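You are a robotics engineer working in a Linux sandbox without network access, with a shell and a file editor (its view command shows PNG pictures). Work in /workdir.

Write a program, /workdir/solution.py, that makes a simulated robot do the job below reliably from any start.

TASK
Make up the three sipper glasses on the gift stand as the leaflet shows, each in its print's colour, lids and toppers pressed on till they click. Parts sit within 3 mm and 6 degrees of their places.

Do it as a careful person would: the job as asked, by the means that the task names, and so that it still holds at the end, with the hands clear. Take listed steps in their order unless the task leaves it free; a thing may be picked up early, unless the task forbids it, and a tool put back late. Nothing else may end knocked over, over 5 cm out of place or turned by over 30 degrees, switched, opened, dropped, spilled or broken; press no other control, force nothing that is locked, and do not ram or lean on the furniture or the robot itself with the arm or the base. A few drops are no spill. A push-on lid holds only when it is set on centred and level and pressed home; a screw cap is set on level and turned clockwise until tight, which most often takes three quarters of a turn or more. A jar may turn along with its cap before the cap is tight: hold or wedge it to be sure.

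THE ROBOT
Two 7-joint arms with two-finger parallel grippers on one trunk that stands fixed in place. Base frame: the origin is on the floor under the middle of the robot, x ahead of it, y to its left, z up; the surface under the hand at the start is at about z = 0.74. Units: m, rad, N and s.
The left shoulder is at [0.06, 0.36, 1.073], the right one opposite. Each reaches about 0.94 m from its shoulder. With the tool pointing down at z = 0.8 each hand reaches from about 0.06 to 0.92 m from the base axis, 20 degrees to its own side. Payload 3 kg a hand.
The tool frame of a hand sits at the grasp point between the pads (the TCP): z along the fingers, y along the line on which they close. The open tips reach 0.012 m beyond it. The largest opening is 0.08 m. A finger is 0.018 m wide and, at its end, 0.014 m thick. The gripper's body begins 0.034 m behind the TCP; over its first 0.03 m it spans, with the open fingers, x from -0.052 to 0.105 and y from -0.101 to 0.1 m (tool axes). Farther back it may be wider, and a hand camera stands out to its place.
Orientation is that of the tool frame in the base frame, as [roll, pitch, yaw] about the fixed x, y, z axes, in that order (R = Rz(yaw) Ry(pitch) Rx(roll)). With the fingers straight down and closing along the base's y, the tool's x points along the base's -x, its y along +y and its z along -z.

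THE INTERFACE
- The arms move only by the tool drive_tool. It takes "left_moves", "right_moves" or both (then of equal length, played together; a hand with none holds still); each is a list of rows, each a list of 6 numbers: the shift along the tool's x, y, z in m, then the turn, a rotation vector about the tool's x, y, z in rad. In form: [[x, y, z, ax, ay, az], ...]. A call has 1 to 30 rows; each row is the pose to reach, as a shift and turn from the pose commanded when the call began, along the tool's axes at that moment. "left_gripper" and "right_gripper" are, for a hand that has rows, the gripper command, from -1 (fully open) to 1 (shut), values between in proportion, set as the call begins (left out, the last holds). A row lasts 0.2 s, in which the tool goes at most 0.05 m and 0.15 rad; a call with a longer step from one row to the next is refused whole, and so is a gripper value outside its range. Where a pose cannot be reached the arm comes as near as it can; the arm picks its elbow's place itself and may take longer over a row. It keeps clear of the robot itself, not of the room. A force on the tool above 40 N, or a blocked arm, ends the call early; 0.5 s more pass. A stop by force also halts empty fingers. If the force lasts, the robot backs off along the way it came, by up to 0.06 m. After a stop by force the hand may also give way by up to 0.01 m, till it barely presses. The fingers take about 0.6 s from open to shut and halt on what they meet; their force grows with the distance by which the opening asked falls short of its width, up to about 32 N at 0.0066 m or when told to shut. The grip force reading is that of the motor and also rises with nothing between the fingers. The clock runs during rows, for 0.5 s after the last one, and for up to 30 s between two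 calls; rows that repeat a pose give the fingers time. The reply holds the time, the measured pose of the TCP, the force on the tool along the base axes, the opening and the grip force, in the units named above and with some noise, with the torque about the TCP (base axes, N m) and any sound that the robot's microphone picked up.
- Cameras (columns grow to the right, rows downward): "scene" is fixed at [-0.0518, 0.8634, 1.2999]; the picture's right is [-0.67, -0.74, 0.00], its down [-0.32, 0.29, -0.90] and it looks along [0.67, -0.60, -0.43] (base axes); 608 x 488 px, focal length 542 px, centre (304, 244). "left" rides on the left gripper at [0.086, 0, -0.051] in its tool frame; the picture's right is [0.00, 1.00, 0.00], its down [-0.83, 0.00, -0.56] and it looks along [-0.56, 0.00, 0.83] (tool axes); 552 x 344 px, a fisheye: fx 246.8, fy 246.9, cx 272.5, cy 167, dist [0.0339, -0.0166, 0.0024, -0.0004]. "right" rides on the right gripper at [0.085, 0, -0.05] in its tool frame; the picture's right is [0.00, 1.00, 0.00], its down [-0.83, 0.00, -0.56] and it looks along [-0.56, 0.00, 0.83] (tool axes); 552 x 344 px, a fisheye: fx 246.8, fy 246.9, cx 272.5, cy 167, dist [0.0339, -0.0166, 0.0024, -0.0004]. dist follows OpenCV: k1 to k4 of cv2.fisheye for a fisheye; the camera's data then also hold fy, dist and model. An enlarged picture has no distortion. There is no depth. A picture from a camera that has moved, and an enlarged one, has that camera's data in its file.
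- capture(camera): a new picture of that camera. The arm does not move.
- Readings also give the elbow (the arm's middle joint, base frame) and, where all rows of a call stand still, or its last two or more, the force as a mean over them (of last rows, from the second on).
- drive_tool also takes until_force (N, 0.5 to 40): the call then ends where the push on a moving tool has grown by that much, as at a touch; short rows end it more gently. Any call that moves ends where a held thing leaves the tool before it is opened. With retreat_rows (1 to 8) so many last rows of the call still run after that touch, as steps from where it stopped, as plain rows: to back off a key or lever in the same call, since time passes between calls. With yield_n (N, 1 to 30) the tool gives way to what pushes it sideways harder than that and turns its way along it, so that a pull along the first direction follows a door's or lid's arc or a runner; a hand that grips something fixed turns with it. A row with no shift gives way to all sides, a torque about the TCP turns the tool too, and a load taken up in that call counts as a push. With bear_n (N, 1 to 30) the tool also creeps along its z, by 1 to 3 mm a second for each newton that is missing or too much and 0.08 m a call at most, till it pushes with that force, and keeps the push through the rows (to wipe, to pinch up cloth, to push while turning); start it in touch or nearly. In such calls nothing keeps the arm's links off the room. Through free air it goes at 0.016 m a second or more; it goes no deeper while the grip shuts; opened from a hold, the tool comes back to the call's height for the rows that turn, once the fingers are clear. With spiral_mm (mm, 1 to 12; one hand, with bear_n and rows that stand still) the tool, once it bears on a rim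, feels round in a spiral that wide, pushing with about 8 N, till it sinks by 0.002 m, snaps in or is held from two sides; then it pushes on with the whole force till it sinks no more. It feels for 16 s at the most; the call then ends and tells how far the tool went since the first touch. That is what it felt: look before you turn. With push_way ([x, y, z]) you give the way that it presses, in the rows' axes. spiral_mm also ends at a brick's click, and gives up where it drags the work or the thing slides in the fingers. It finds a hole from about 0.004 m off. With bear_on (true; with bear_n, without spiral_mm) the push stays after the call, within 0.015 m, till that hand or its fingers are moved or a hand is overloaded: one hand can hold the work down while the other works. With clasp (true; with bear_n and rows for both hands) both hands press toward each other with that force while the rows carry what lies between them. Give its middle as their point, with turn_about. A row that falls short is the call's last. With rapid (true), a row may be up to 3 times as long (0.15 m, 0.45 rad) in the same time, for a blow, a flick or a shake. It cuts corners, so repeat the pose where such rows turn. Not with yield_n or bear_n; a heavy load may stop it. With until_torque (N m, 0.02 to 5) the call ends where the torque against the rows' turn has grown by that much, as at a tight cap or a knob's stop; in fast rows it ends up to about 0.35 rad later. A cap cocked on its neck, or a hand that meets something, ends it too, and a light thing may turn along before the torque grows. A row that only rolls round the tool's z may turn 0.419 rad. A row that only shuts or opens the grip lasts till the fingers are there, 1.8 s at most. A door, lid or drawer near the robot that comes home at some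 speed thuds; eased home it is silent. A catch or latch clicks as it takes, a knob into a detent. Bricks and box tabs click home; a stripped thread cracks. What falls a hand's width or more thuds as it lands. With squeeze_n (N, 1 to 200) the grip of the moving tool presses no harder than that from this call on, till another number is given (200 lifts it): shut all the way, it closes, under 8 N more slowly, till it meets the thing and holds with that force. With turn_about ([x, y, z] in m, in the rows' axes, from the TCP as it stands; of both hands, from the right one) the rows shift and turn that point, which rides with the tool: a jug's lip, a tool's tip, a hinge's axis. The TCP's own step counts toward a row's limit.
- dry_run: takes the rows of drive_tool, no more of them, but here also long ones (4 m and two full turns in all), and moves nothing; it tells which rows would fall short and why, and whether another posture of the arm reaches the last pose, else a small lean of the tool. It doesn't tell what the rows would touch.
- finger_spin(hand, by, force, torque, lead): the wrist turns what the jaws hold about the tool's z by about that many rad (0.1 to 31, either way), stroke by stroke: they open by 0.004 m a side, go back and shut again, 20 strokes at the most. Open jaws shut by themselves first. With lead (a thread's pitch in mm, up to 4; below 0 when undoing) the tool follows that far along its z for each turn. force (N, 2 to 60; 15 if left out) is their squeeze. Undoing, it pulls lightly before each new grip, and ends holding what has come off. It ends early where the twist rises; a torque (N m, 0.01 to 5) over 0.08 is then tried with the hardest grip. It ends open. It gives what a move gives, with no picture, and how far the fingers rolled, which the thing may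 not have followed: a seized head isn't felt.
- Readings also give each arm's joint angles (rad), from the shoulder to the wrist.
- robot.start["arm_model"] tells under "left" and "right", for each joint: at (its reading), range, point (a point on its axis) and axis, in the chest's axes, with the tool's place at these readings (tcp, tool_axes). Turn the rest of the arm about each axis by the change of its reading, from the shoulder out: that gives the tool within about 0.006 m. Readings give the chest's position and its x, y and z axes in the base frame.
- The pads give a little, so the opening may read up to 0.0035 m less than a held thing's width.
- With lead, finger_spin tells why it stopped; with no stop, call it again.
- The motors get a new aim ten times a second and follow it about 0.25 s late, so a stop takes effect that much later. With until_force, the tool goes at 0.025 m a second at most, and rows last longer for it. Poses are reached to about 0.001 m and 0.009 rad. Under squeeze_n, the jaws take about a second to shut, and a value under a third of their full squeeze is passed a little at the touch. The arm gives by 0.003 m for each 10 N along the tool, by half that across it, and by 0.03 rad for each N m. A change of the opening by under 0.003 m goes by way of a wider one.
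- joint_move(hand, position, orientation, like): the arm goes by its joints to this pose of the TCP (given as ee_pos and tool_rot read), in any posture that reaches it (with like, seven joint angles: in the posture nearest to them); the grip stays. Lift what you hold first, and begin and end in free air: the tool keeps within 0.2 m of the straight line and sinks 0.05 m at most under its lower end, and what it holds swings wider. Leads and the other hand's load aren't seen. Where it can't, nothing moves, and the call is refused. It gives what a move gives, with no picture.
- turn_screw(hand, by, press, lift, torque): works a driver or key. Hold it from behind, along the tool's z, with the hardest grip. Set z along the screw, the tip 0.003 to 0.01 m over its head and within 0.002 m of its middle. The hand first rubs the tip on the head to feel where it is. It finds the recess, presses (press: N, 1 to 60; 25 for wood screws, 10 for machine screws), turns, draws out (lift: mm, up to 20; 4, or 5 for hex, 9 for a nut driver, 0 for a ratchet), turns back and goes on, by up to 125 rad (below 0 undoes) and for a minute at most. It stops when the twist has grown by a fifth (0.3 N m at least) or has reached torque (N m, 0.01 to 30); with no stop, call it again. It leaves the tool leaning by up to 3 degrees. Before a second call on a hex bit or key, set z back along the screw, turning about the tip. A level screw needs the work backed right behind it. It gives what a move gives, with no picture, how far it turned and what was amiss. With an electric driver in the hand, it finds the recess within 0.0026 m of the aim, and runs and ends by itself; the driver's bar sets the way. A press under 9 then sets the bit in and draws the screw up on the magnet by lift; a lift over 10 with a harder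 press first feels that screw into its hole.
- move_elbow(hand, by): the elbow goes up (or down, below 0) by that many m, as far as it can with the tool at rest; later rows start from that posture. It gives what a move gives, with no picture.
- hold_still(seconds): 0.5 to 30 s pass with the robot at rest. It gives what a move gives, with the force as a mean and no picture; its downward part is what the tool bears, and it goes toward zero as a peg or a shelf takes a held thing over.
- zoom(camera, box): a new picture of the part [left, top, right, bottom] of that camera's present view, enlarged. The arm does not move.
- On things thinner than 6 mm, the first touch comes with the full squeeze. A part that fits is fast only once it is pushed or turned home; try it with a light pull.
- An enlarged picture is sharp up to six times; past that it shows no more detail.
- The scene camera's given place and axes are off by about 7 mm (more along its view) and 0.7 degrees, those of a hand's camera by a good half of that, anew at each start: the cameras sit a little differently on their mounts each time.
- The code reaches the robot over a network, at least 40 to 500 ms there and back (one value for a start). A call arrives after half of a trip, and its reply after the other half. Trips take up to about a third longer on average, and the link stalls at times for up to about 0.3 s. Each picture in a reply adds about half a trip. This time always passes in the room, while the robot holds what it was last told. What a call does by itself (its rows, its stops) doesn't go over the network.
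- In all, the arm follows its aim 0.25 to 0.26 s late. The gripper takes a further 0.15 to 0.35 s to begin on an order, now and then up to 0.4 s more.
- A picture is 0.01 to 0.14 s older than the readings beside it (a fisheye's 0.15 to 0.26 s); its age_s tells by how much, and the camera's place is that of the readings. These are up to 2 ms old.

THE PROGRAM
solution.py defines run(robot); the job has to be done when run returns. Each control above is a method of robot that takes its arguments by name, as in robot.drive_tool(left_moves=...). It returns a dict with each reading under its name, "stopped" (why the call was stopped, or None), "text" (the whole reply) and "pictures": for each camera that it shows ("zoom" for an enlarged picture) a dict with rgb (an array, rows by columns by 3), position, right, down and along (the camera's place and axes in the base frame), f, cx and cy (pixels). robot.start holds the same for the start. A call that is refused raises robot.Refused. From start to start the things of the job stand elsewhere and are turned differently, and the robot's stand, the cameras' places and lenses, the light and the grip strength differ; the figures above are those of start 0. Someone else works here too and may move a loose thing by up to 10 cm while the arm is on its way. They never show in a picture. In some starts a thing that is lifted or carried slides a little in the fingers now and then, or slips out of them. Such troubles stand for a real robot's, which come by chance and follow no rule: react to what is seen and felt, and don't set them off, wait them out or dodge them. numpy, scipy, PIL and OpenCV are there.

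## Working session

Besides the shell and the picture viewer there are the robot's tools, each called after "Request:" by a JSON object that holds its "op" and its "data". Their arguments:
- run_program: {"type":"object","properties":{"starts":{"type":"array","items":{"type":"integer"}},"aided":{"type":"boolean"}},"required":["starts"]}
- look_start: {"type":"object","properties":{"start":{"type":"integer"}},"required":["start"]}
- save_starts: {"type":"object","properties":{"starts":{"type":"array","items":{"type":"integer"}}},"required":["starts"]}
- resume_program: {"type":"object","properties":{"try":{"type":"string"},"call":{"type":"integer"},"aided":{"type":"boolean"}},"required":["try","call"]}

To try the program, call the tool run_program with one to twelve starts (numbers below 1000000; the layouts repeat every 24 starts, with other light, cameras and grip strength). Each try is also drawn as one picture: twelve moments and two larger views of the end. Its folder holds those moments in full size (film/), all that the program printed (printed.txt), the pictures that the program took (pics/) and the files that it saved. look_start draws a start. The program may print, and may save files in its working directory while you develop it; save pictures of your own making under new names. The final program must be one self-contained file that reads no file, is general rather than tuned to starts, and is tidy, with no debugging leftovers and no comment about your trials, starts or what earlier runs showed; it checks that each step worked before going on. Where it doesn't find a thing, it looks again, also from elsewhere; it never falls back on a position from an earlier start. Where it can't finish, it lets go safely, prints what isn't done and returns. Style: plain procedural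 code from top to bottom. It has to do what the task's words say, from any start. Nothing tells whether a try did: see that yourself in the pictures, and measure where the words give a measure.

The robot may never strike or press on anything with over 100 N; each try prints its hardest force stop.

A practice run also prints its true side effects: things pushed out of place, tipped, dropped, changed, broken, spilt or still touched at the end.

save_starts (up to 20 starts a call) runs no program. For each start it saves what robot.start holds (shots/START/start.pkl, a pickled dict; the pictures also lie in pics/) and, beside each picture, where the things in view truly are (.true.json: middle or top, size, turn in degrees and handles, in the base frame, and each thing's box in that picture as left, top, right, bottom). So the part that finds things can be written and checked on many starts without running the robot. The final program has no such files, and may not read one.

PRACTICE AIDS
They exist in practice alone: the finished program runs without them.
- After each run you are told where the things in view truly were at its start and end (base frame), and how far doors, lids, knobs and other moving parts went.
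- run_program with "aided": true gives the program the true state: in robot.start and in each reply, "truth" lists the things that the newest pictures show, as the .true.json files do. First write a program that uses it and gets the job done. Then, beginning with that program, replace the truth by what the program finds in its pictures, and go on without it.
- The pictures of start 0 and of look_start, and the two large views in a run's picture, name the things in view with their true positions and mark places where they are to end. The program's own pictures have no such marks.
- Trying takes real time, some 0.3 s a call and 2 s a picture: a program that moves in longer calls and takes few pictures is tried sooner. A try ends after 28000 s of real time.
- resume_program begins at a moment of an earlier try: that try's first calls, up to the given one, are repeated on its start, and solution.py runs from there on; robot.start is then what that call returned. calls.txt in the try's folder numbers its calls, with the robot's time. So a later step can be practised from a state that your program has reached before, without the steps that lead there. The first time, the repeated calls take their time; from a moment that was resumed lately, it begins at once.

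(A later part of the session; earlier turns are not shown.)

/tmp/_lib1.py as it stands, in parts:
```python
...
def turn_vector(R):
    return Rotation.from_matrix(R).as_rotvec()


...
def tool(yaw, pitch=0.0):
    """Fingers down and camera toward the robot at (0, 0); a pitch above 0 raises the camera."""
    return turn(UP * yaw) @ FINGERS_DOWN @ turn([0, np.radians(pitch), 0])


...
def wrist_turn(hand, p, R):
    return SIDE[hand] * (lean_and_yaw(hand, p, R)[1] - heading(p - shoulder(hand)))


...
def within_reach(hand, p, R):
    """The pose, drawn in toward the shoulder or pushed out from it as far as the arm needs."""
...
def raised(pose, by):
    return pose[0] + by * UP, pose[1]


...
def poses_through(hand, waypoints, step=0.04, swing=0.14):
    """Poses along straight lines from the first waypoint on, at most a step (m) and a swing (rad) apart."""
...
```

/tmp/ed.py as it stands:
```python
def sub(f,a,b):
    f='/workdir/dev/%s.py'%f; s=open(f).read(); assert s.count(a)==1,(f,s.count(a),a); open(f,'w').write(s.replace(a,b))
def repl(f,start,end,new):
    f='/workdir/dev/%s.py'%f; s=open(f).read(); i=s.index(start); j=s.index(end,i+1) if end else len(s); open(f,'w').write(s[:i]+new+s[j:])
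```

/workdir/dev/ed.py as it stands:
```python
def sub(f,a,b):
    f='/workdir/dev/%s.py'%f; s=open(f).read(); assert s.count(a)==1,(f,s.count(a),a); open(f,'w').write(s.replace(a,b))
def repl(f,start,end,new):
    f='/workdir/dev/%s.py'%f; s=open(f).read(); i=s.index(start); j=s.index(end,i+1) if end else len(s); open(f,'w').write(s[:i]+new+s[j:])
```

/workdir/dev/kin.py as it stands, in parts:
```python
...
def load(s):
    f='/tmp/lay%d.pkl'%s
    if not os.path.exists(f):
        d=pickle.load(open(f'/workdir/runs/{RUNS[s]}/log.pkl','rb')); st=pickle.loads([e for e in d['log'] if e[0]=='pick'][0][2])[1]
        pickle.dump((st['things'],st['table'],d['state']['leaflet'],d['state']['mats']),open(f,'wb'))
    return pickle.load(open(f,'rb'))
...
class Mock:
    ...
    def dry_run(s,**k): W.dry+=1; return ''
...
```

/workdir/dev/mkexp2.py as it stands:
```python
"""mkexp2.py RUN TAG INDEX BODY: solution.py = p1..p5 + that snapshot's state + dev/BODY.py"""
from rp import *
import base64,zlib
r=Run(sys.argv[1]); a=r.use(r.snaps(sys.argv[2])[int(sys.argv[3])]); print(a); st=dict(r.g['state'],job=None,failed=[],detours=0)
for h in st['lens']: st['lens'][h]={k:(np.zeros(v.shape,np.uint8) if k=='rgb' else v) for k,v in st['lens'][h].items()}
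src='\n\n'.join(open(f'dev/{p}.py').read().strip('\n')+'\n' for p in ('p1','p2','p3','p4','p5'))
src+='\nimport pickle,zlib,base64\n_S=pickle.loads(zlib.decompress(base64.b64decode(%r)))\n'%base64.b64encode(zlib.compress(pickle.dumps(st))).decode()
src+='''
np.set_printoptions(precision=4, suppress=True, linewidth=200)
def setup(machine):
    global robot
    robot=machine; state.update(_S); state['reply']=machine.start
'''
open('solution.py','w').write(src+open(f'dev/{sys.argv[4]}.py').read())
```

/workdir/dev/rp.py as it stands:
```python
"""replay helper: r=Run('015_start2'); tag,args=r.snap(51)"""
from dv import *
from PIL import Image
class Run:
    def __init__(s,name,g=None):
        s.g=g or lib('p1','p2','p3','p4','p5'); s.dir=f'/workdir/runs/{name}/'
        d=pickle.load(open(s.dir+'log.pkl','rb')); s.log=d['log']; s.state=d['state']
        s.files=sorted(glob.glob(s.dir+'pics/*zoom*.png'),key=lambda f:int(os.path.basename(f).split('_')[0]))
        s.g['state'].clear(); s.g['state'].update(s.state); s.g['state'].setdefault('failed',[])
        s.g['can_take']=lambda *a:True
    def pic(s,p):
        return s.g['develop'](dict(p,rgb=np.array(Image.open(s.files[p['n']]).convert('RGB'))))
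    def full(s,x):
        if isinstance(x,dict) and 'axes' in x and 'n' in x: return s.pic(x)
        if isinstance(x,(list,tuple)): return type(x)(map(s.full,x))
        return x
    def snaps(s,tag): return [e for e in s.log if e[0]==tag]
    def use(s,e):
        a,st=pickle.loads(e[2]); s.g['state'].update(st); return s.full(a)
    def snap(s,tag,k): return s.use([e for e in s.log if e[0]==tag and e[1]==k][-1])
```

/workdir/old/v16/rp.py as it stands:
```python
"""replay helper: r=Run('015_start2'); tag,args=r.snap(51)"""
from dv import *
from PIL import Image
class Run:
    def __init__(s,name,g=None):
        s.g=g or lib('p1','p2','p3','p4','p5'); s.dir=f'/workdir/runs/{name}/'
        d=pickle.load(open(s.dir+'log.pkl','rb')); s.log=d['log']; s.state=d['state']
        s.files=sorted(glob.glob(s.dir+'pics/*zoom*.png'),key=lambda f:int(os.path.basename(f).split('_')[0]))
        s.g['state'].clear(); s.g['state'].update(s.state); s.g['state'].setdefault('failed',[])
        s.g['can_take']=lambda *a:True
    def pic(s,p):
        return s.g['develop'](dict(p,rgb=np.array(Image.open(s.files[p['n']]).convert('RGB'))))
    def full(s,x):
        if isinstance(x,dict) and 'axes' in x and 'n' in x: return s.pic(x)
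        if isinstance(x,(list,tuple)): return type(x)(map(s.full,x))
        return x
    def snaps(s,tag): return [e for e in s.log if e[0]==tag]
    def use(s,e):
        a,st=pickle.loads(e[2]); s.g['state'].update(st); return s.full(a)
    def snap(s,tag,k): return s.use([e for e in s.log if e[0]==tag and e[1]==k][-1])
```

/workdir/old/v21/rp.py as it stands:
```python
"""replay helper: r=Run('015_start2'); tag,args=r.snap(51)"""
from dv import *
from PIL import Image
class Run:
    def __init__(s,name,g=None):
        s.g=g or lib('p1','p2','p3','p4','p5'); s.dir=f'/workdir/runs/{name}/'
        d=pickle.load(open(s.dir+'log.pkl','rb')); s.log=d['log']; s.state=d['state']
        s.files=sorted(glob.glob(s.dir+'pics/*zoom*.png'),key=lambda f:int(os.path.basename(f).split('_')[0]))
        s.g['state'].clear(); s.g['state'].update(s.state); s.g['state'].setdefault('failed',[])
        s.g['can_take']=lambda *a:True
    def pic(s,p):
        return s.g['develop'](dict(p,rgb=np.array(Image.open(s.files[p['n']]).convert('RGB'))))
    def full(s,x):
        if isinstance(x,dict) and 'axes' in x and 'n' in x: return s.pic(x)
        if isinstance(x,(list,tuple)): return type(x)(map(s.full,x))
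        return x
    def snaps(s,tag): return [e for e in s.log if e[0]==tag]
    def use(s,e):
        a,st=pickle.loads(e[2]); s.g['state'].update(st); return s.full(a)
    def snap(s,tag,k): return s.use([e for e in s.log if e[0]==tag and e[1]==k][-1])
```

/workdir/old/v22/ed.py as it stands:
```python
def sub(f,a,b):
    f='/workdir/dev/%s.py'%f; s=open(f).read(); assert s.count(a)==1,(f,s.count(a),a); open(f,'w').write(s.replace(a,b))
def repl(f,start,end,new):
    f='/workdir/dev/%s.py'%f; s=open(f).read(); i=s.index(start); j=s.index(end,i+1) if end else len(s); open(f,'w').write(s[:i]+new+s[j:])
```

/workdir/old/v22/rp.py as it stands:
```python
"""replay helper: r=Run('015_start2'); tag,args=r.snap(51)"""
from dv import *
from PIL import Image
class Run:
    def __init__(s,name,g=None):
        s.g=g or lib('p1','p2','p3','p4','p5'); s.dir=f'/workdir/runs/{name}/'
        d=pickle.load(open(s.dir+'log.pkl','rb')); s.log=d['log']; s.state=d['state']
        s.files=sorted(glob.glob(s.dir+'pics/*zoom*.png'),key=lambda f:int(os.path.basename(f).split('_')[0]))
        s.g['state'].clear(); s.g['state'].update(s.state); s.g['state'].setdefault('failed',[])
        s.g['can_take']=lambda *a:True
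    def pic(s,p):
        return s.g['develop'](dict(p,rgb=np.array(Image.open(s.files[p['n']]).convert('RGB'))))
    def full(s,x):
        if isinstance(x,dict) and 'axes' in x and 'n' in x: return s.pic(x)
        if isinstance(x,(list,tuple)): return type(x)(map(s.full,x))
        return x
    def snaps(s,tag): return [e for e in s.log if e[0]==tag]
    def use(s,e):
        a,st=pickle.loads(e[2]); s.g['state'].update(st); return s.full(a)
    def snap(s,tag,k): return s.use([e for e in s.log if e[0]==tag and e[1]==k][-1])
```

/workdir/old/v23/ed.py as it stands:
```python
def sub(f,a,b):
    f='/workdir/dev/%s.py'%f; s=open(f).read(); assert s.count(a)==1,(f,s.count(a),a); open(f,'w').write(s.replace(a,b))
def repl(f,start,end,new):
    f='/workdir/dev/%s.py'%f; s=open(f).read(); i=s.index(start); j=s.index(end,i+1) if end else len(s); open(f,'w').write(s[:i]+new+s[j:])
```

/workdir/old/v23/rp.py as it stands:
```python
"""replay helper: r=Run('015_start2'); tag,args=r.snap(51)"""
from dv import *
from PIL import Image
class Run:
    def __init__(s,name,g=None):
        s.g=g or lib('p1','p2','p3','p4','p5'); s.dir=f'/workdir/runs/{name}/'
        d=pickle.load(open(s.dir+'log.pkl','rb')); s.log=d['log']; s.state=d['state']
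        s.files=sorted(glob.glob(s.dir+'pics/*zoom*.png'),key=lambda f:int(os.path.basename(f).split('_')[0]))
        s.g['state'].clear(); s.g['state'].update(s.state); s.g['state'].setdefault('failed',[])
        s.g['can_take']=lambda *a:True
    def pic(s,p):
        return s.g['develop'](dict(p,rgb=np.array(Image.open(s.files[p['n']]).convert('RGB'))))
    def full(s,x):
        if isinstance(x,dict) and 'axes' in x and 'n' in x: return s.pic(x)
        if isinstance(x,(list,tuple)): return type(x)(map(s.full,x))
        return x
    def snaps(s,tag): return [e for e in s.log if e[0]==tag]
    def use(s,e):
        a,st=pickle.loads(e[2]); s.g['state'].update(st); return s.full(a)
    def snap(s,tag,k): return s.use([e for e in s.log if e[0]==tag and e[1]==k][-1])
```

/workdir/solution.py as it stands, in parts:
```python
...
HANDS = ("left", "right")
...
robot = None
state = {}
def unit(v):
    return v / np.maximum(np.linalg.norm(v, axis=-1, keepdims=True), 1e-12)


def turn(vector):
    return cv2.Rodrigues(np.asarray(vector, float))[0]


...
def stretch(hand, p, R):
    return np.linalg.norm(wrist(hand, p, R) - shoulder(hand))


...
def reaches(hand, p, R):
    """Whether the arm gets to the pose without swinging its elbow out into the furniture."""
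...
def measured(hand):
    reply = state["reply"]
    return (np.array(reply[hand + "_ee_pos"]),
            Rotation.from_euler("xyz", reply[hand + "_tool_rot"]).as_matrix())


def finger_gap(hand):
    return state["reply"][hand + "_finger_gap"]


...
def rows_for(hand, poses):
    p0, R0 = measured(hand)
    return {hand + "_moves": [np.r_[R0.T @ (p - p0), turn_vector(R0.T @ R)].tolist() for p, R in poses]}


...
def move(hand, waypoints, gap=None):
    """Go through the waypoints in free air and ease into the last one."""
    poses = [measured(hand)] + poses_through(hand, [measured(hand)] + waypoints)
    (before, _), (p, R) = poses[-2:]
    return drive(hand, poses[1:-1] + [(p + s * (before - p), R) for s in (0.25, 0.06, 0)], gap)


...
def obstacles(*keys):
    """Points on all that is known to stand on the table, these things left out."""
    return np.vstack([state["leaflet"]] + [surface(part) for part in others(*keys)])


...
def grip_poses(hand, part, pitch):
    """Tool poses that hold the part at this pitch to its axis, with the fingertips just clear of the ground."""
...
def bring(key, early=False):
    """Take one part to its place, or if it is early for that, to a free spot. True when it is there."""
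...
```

```bash
cd /workdir && cut -c1-560 runs/035_start104/printed.txt | head -16; ./py - <<'E'
from rp import *
r=Run('034_start104'); g=r.g; r.use(r.snaps('pick')[1]); globals().update(g)
log=pickle.load(open('runs/035_start104/data.pkl','rb'))
park=(np.array([0.33,0.36,1.42]),tool(0))
for pitch,P,t in log[:16]:
    poses=poses_through('left',[park,within_reach('left',*raised(P,0.1)),P],0.2,0.6)
    print(pitch,round(np.degrees(wrist_turn('left',*P))),'short' if 'would fall short' in t else 'OK',[round(np.degrees(np.linalg.norm(turn_vector(park[1].T@R))),1) for p,R in poses])
E
```

```text
[0.9406 0.4144 0.7514] [0.0002, -0.0002, 1.0731]
35 w-197 lean32 s0.7115 cost 5.0 8 : row 7, 8 (row 7: the arm is stretched; short by 0.063 m and 3.089 rad; another posture of the arm reaches the last pose)
35 w-187 lean32 s0.7113 cost 5.9 8 : row 7, 8 (row 7: the arm is stretched; short by 0.065 m and 3.194 rad; another posture of the arm reaches the last pose)
35 w-177 lean32 s0.7030 cost 108.9 7 OK
35 w-177 lean32 s0.7114 cost inf 7 OK
35 w-167 lean32 s0.7114 cost inf 7 OK
40 w-207 lean37 s0.7126 cost inf 9 : row 8 (row 8: the arm is stretched; short by 0.057 m and 3.107 rad; another posture of the arm reaches the l
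40 w-197 lean37 s0.7122 cost 3.4 8 : row 7, 8 (row 7: the arm is stretched; short by 0.065 m and 3.142 rad; another posture of the arm reaches th
40 w-197 lean37 s0.7043 cost 5.9 8 : row 7, 8 (row 7: the arm is stretched; short by 0.06 m and 2.932 rad; another posture of the arm reaches the
40 w-187 lean37 s0.7041 cost 6.1 8 : row 7, 8 (row 7: the arm is stretched; short by 0.06 m and 2.915 rad; another posture of the arm reaches the
40 w-187 lean37 s0.7124 cost 105.4 8 : row 7, 8 (row 7: the arm is stretched; short by 0.069 m and 3.351 rad; another posture of the arm reaches th
40 w-177 lean37 s0.7125 cost inf 8 OK
40 w-177 lean37 s0.7041 cost inf 8 OK
40 w-167 lean37 s0.7041 cost inf 7 OK
40 w-167 lean37 s0.7123 cost inf 7 OK
45 w-207 lean42 s0.7054 cost inf 9 : row 8 (row 8: the arm is stretched; short by 0.054 m and 3.037 rad; another posture of the arm reaches the l
35 -197 short [np.float64(28.0), np.float64(56.0), np.float64(83.9), np.float64(111.7), np.float64(139.2), np.float64(166.3), np.float64(167.0), np.float64(167.0)]
35 -187 short [np.float64(26.6), np.float64(53.2), np.float64(79.8), np.float64(106.1), np.float64(132.3), np.float64(158.1), np.float64(176.4), np.float64(176.4)]
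35 -177 OK [np.float64(29.5), np.float64(58.9), np.float64(88.1), np.float64(117.2), np.float64(145.9), np.float64(174.1), np.float64(174.1)]
35 -177 OK [np.float64(29.5), np.float64(58.9), np.float64(88.1), np.float64(117.2), np.float64(145.9), np.float64(174.1), np.float64(174.1)]
35 -167 OK [np.float64(27.9), np.float64(55.6), np.float64(83.3), np.float64(110.8), np.float64(137.9), np.float64(164.7), np.float64(164.7)]
40 -207 short [np.float64(25.8), np.float64(51.7), np.float64(77.4), np.float64(102.9), np.float64(128.3), np.float64(153.4), np.float64(178.0), np.float64(157.9), np.float64(157.9)]
40 -197 short [np.float64(28.2), np.float64(56.2), np.float64(84.2), np.float64(112.0), np.float64(139.4), np.float64(166.4), np.float64(167.2), np.float64(167.2)]
40 -197 short [np.float64(28.2), np.float64(56.2), np.float64(84.2), np.float64(112.0), np.float64(139.4), np.float64(166.4), np.float64(167.2), np.float64(167.2)]
40 -187 short [np.float64(26.8), np.float64(53.5), np.float64(80.1), np.float64(106.5), np.float64(132.6), np.float64(158.3), np.float64(176.5), np.float64(176.5)]
40 -187 short [np.float64(26.8), np.float64(53.5), np.float64(80.1), np.float64(106.5), np.float64(132.6), np.float64(158.3), np.float64(176.5), np.float64(176.5)]
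40 -177 OK [np.float64(25.4), np.float64(50.7), np.float64(76.0), np.float64(101.0), np.float64(125.8), np.float64(150.3), np.float64(174.2), np.float64(174.2)]
40 -177 OK [np.float64(25.4), np.float64(50.7), np.float64(76.0), np.float64(101.0), np.float64(125.8), np.float64(150.3), np.float64(174.2), np.float64(174.2)]
40 -167 OK [np.float64(28.0), np.float64(56.0), np.float64(83.8), np.float64(111.3), np.float64(138.4), np.float64(164.9), np.float64(164.9)]
40 -168 OK [np.float64(28.0), np.float64(56.0), np.float64(83.8), np.float64(111.3), np.float64(138.4), np.float64(164.9), np.float64(164.9)]
45 -207 short [np.float64(26.0), np.float64(51.9), np.float64(77.7), np.float64(103.3), np.float64(128.6), np.float64(153.6), np.float64(178.0), np.float64(158.3), np.float64(158.3)]
45 -207 short [np.float64(26.0), np.float64(51.9), np.float64(77.7), np.float64(103.3), np.float64(128.6), np.float64(153.6), np.float64(178.0), np.float64(158.3), np.float64(158.3)]
```

```bash
cd /workdir && cat > /tmp/e2.py <<'E'
from ed import *
sub('p1','''    p0, R0 = measured(hand)
    return {hand + "_moves": [np.r_[R0.T @ (p - p0), turn_vector(R0.T @ R)].tolist() for p, R in poses]}
''','''    """The poses as rows from the tool's present pose; their rotation vectors run on past a half turn."""
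    p0, R0 = measured(hand)
    rows, last = [], np.zeros(3)
    for p, R in poses:
        short = turn_vector(R0.T @ R)
        last = min(short, short - 2 * np.pi * unit(short), key=lambda vector: np.linalg.norm(vector - last))
        rows.append(np.r_[R0.T @ (p - p0), last].tolist())
    return {hand + "_moves": rows}
''')
E
./py /tmp/e2.py
cat > dev/x_far.py <<'E'
def run(machine):
    setup(machine); key=('boot','purple'); part=state['things'][key]; pts=obstacles(key); hand='left'; row=[]
    for pitch in (35,40,50):
        for c,P in grip_poses(hand,part,pitch):
            w=np.degrees(wrist_turn(hand,*P))
            if not(w<-170 or w>90) or stretch(hand,*P)>.73 : continue
            poses=poses_through(hand,[measured(hand),within_reach(hand,*raised(P,0.1)),P],0.2,0.6)
            t=robot.dry_run(**rows_for(hand,poses[:30])); ok='left hand would fall short' not in t
            row.append('%d/%d %s'%(pitch,w,'OK' if ok else t[t.index('fall short')+10:][:90]))
    print(row); row=[]
    # large turns in both ways, from a turned hand
    move(hand,[(np.array([.5,.36,1.15]),tool(np.radians(100)))])
    for yaw in (-70,-90,-130,-170,-200):
        for pitch in (0,30):
            P=(np.array([.62,.36,1.0]),tool(np.radians(yaw),pitch))
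            poses=poses_through(hand,[measured(hand),within_reach(hand,*raised(P,0.1)),P],0.2,0.6)
            t=robot.dry_run(**rows_for(hand,poses[:30])); ok='left hand would fall short' not in t
            row.append('%d/%d %s %s'%(yaw,pitch,reaches(hand,*P),'OK' if ok else t[t.index('fall short')+10:][:90]))
    print(row); park(hand); n=[0]; g=globals(); o=grip
    def spy(job):
        r=o(job); print('grip',r,round(np.degrees(wrist_turn(hand,*job['pose']))),round(np.degrees(wrist_turn(hand,*job['put']))),finger_gap(hand),job['goal'].get('on'),state['reply']['clock']); return r
    g['grip']=spy
    print(bring(key)); park(*HANDS)
E
./py dev/mkexp2.py 034_start104 pick 1 x_far && python3 -m py_compile solution.py
```

```text
(('boot', 'purple'),)
```

Request:
{"op": "resume_program", "data": {"try": "034_start104", "call": 133}}

```text
start 104: the program crashed; ended at 290 s after 12 calls; force stops 0; side effects: none; picture: runs/036_start104/film.png
truly, at the start (base frame, m): gift stand middle [0.723, 0.165, 0.749], turned -63.0 degrees; purple glass boot middle [0.94, 0.415, 0.751], turned 149.0 degrees; sipper glass middle [0.67, 0.34, 0.783], turned -91.0 degrees; purple straw middle [0.786, -0.175, 0.815], turned 0.0 degrees; pink glass boot middle [0.77, 0.562, 0.758], turned 164.0 degrees; sipper glass middle [0.512, 0.59, 0.783], turned -32.0 degrees; pink straw middle [0.606, -0.175, 0.815], turned 0.0 degrees; yellow glass boot middle [0.747, 0.391, 0.76], turned 111.0 degrees; sipper glass middle [0.584, 0.414, 0.792], turned -156.0 degrees; yellow straw middle [0.696, -0.175, 0.815], turned 0.0 degrees; purple sipper lid middle [0.713, -0.129, 0.758], turned 0.0 degrees; purple straw topper middle [0.586, 0.104, 0.749], turned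 -113.0 degrees; pink sipper lid middle [0.534, -0.048, 0.749], turned -5.0 degrees; pink straw topper middle [0.863, -0.065, 0.749], turned -20.0 degrees; yellow sipper lid middle [0.632, -0.255, 0.749], turned -58.0 degrees; yellow straw topper middle [0.851, 0.052, 0.749], turned -180.0 degrees
truly, at the end (base frame, m): gift stand middle [0.723, 0.165, 0.749], turned -63.0 degrees; purple glass boot middle [0.94, 0.415, 0.751], turned 149.0 degrees; sipper glass middle [0.67, 0.34, 0.783], turned -91.0 degrees; purple straw middle [0.786, -0.175, 0.815], turned 0.0 degrees; pink glass boot middle [0.77, 0.562, 0.758], turned 164.0 degrees; sipper glass middle [0.512, 0.59, 0.783], turned -32.0 degrees; pink straw middle [0.606, -0.175, 0.815], turned 0.0 degrees; yellow glass boot middle [0.747, 0.391, 0.76], turned 111.0 degrees; sipper glass middle [0.584, 0.414, 0.792], turned -156.0 degrees; yellow straw middle [0.696, -0.175, 0.815], turned 0.0 degrees; purple sipper lid middle [0.713, -0.129, 0.758], turned -1.0 degrees; purple straw topper middle [0.586, 0.104, 0.749], turned -113.0 degrees; pink sipper lid middle [0.534, -0.048, 0.749], turned -5.0 degrees; pink straw topper middle [0.863, -0.065, 0.749], turned -20.0 degrees; yellow sipper lid middle [0.632, -0.255, 0.749], turned -58.0 degrees; yellow straw topper middle [0.651, -0.05, 0.758], turned -105.0 degrees
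Traceback (most recent call last):
  File "solution.py", line 1819, in run
    row.append('%d/%d %s'%(pitch,w,'OK' if ok else t[t.index('fall short')+10:][:90]))
                                                     ^^^^^^^
AttributeError: 'dict' object has no attribute 'index'
```

```bash
cd /workdir && sed -i "s/t\[t.index('fall short')+10:\]\[:90\]/str(t['left hand would fall short'])[:110]/" dev/x_far.py && ./py dev/mkexp2.py 034_start104 pick 1 x_far && python3 -m py_compile solution.py
```

```text
(('boot', 'purple'),)
```

Request:
{"op": "resume_program", "data": {"try": "034_start104", "call": 133}}

```text
start 104: the program ran to its end; ended at 420 s after 112 calls; force stops 0; side effects: none; picture: runs/037_start104/film.png
truly, at the start (base frame, m): gift stand middle [0.723, 0.165, 0.749], turned -63.0 degrees; purple glass boot middle [0.94, 0.415, 0.751], turned 149.0 degrees; sipper glass middle [0.67, 0.34, 0.783], turned -91.0 degrees; purple straw middle [0.786, -0.175, 0.815], turned 0.0 degrees; pink glass boot middle [0.77, 0.562, 0.758], turned 164.0 degrees; sipper glass middle [0.512, 0.59, 0.783], turned -32.0 degrees; pink straw middle [0.606, -0.175, 0.815], turned 0.0 degrees; yellow glass boot middle [0.747, 0.391, 0.76], turned 111.0 degrees; sipper glass middle [0.584, 0.414, 0.792], turned -156.0 degrees; yellow straw middle [0.696, -0.175, 0.815], turned 0.0 degrees; purple sipper lid middle [0.713, -0.129, 0.758], turned 0.0 degrees; purple straw topper middle [0.586, 0.104, 0.749], turned -113.0 degrees; pink sipper lid middle [0.534, -0.048, 0.749], turned -5.0 degrees; pink straw topper middle [0.863, -0.065, 0.749], turned -20.0 degrees; yellow sipper lid middle [0.632, -0.255, 0.749], turned -58.0 degrees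; yellow straw topper middle [0.851, 0.052, 0.749], turned -180.0 degrees
truly, at the end (base frame, m): gift stand middle [0.723, 0.165, 0.749], turned -63.0 degrees; purple glass boot middle [0.685, 0.237, 0.763], turned -22.0 degrees; sipper glass middle [0.67, 0.34, 0.783], turned -91.0 degrees; purple straw middle [0.786, -0.175, 0.815], turned 0.0 degrees; pink glass boot middle [0.77, 0.562, 0.758], turned 164.0 degrees; sipper glass middle [0.512, 0.59, 0.783], turned -32.0 degrees; pink straw middle [0.606, -0.175, 0.815], turned 0.0 degrees; yellow glass boot middle [0.747, 0.391, 0.76], turned 111.0 degrees; sipper glass middle [0.584, 0.414, 0.792], turned -156.0 degrees; yellow straw middle [0.696, -0.175, 0.815], turned 0.0 degrees; purple sipper lid middle [0.713, -0.129, 0.758], turned -1.0 degrees; purple straw topper middle [0.586, 0.104, 0.749], turned -113.0 degrees; pink sipper lid middle [0.534, -0.048, 0.749], turned -5.0 degrees; pink straw topper middle [0.863, -0.065, 0.749], turned -20.0 degrees; yellow sipper lid middle [0.632, -0.255, 0.749], turned -58.0 degrees; yellow straw topper middle [0.651, -0.05, 0.758], turned -105.0 degrees
['35/-197 OK', '35/-187 OK', '35/-177 OK', '35/-177 OK', '40/-207 OK', '40/-197 OK', '40/-197 OK', '40/-187 OK', '40/-187 OK', '40/-177 OK', '40/-177 OK', '50/-217 row 8, 9 (row 8: joint 2, 7 at its end (1 is at the shoulder); short by 0.008 m and 0.035 rad; another posture', '50/-207 OK', '50/-206 row 9 (row 9: joint 2, 7 at its end (1 is at the shoulder); short by 0.012 m and 0.0 rad; another posture of t', '50/-196 OK', '50/-197 OK', '50/-187 OK', '50/-187 OK', '50/-177 OK', '50/-177 OK']
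['-70/0 True OK', '-70/30 True OK', '-90/0 True OK', '-90/30 True OK', '-130/0 True OK', '-130/30 True OK', '-170/0 True OK', '-170/30 True OK', '-200/0 True OK', '-200/30 True OK']
grip True -198 23 0.0552 None 335.5
grip True -15 -30 0.056 ('stand', None) 388.1
True
```

```bash
cd /workdir && cat mk && ./mk && python3 dev/lint.py; mkdir -p old/v30 && cp dev/p[1-5]* old/v30/ && cp solution.py old/v30/solution.py; wc -l solution.py; md5sum solution.py; grep -n -i -E "debug|dbg|trial|truth|start [0-9]|earlier run|open\(|pickle|imwrite" solution.py | head -20
```

```text
#!/bin/bash
# ./mk [dbg]  builds solution.py
cd /workdir
python3 - "$@" <<'P'
import sys
parts=['p1','p2','p3','p4','p5']+sys.argv[1:]
open('solution.py','w').write('\n\n'.join(open(f'dev/{p}.py').read().strip('\n')+'\n' for p in parts))
P
python3 -m py_compile solution.py && wc -l solution.py; rm -rf __pycache__
1802 solution.py
unused {'run'}
unused local park {None}
unused local find_stand {'row'}
long [] lines 1802
1802 solution.py
db80c4ae10736b9bcbfc3d56a801bba3  solution.py
791:        trial = turn(UP * yaw) @ turn([0, np.radians(30), 0])
792:        depth = points @ trial[:, 0]
795:            printed, axes = points[level[level.sum(1).argmax()]], trial
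```

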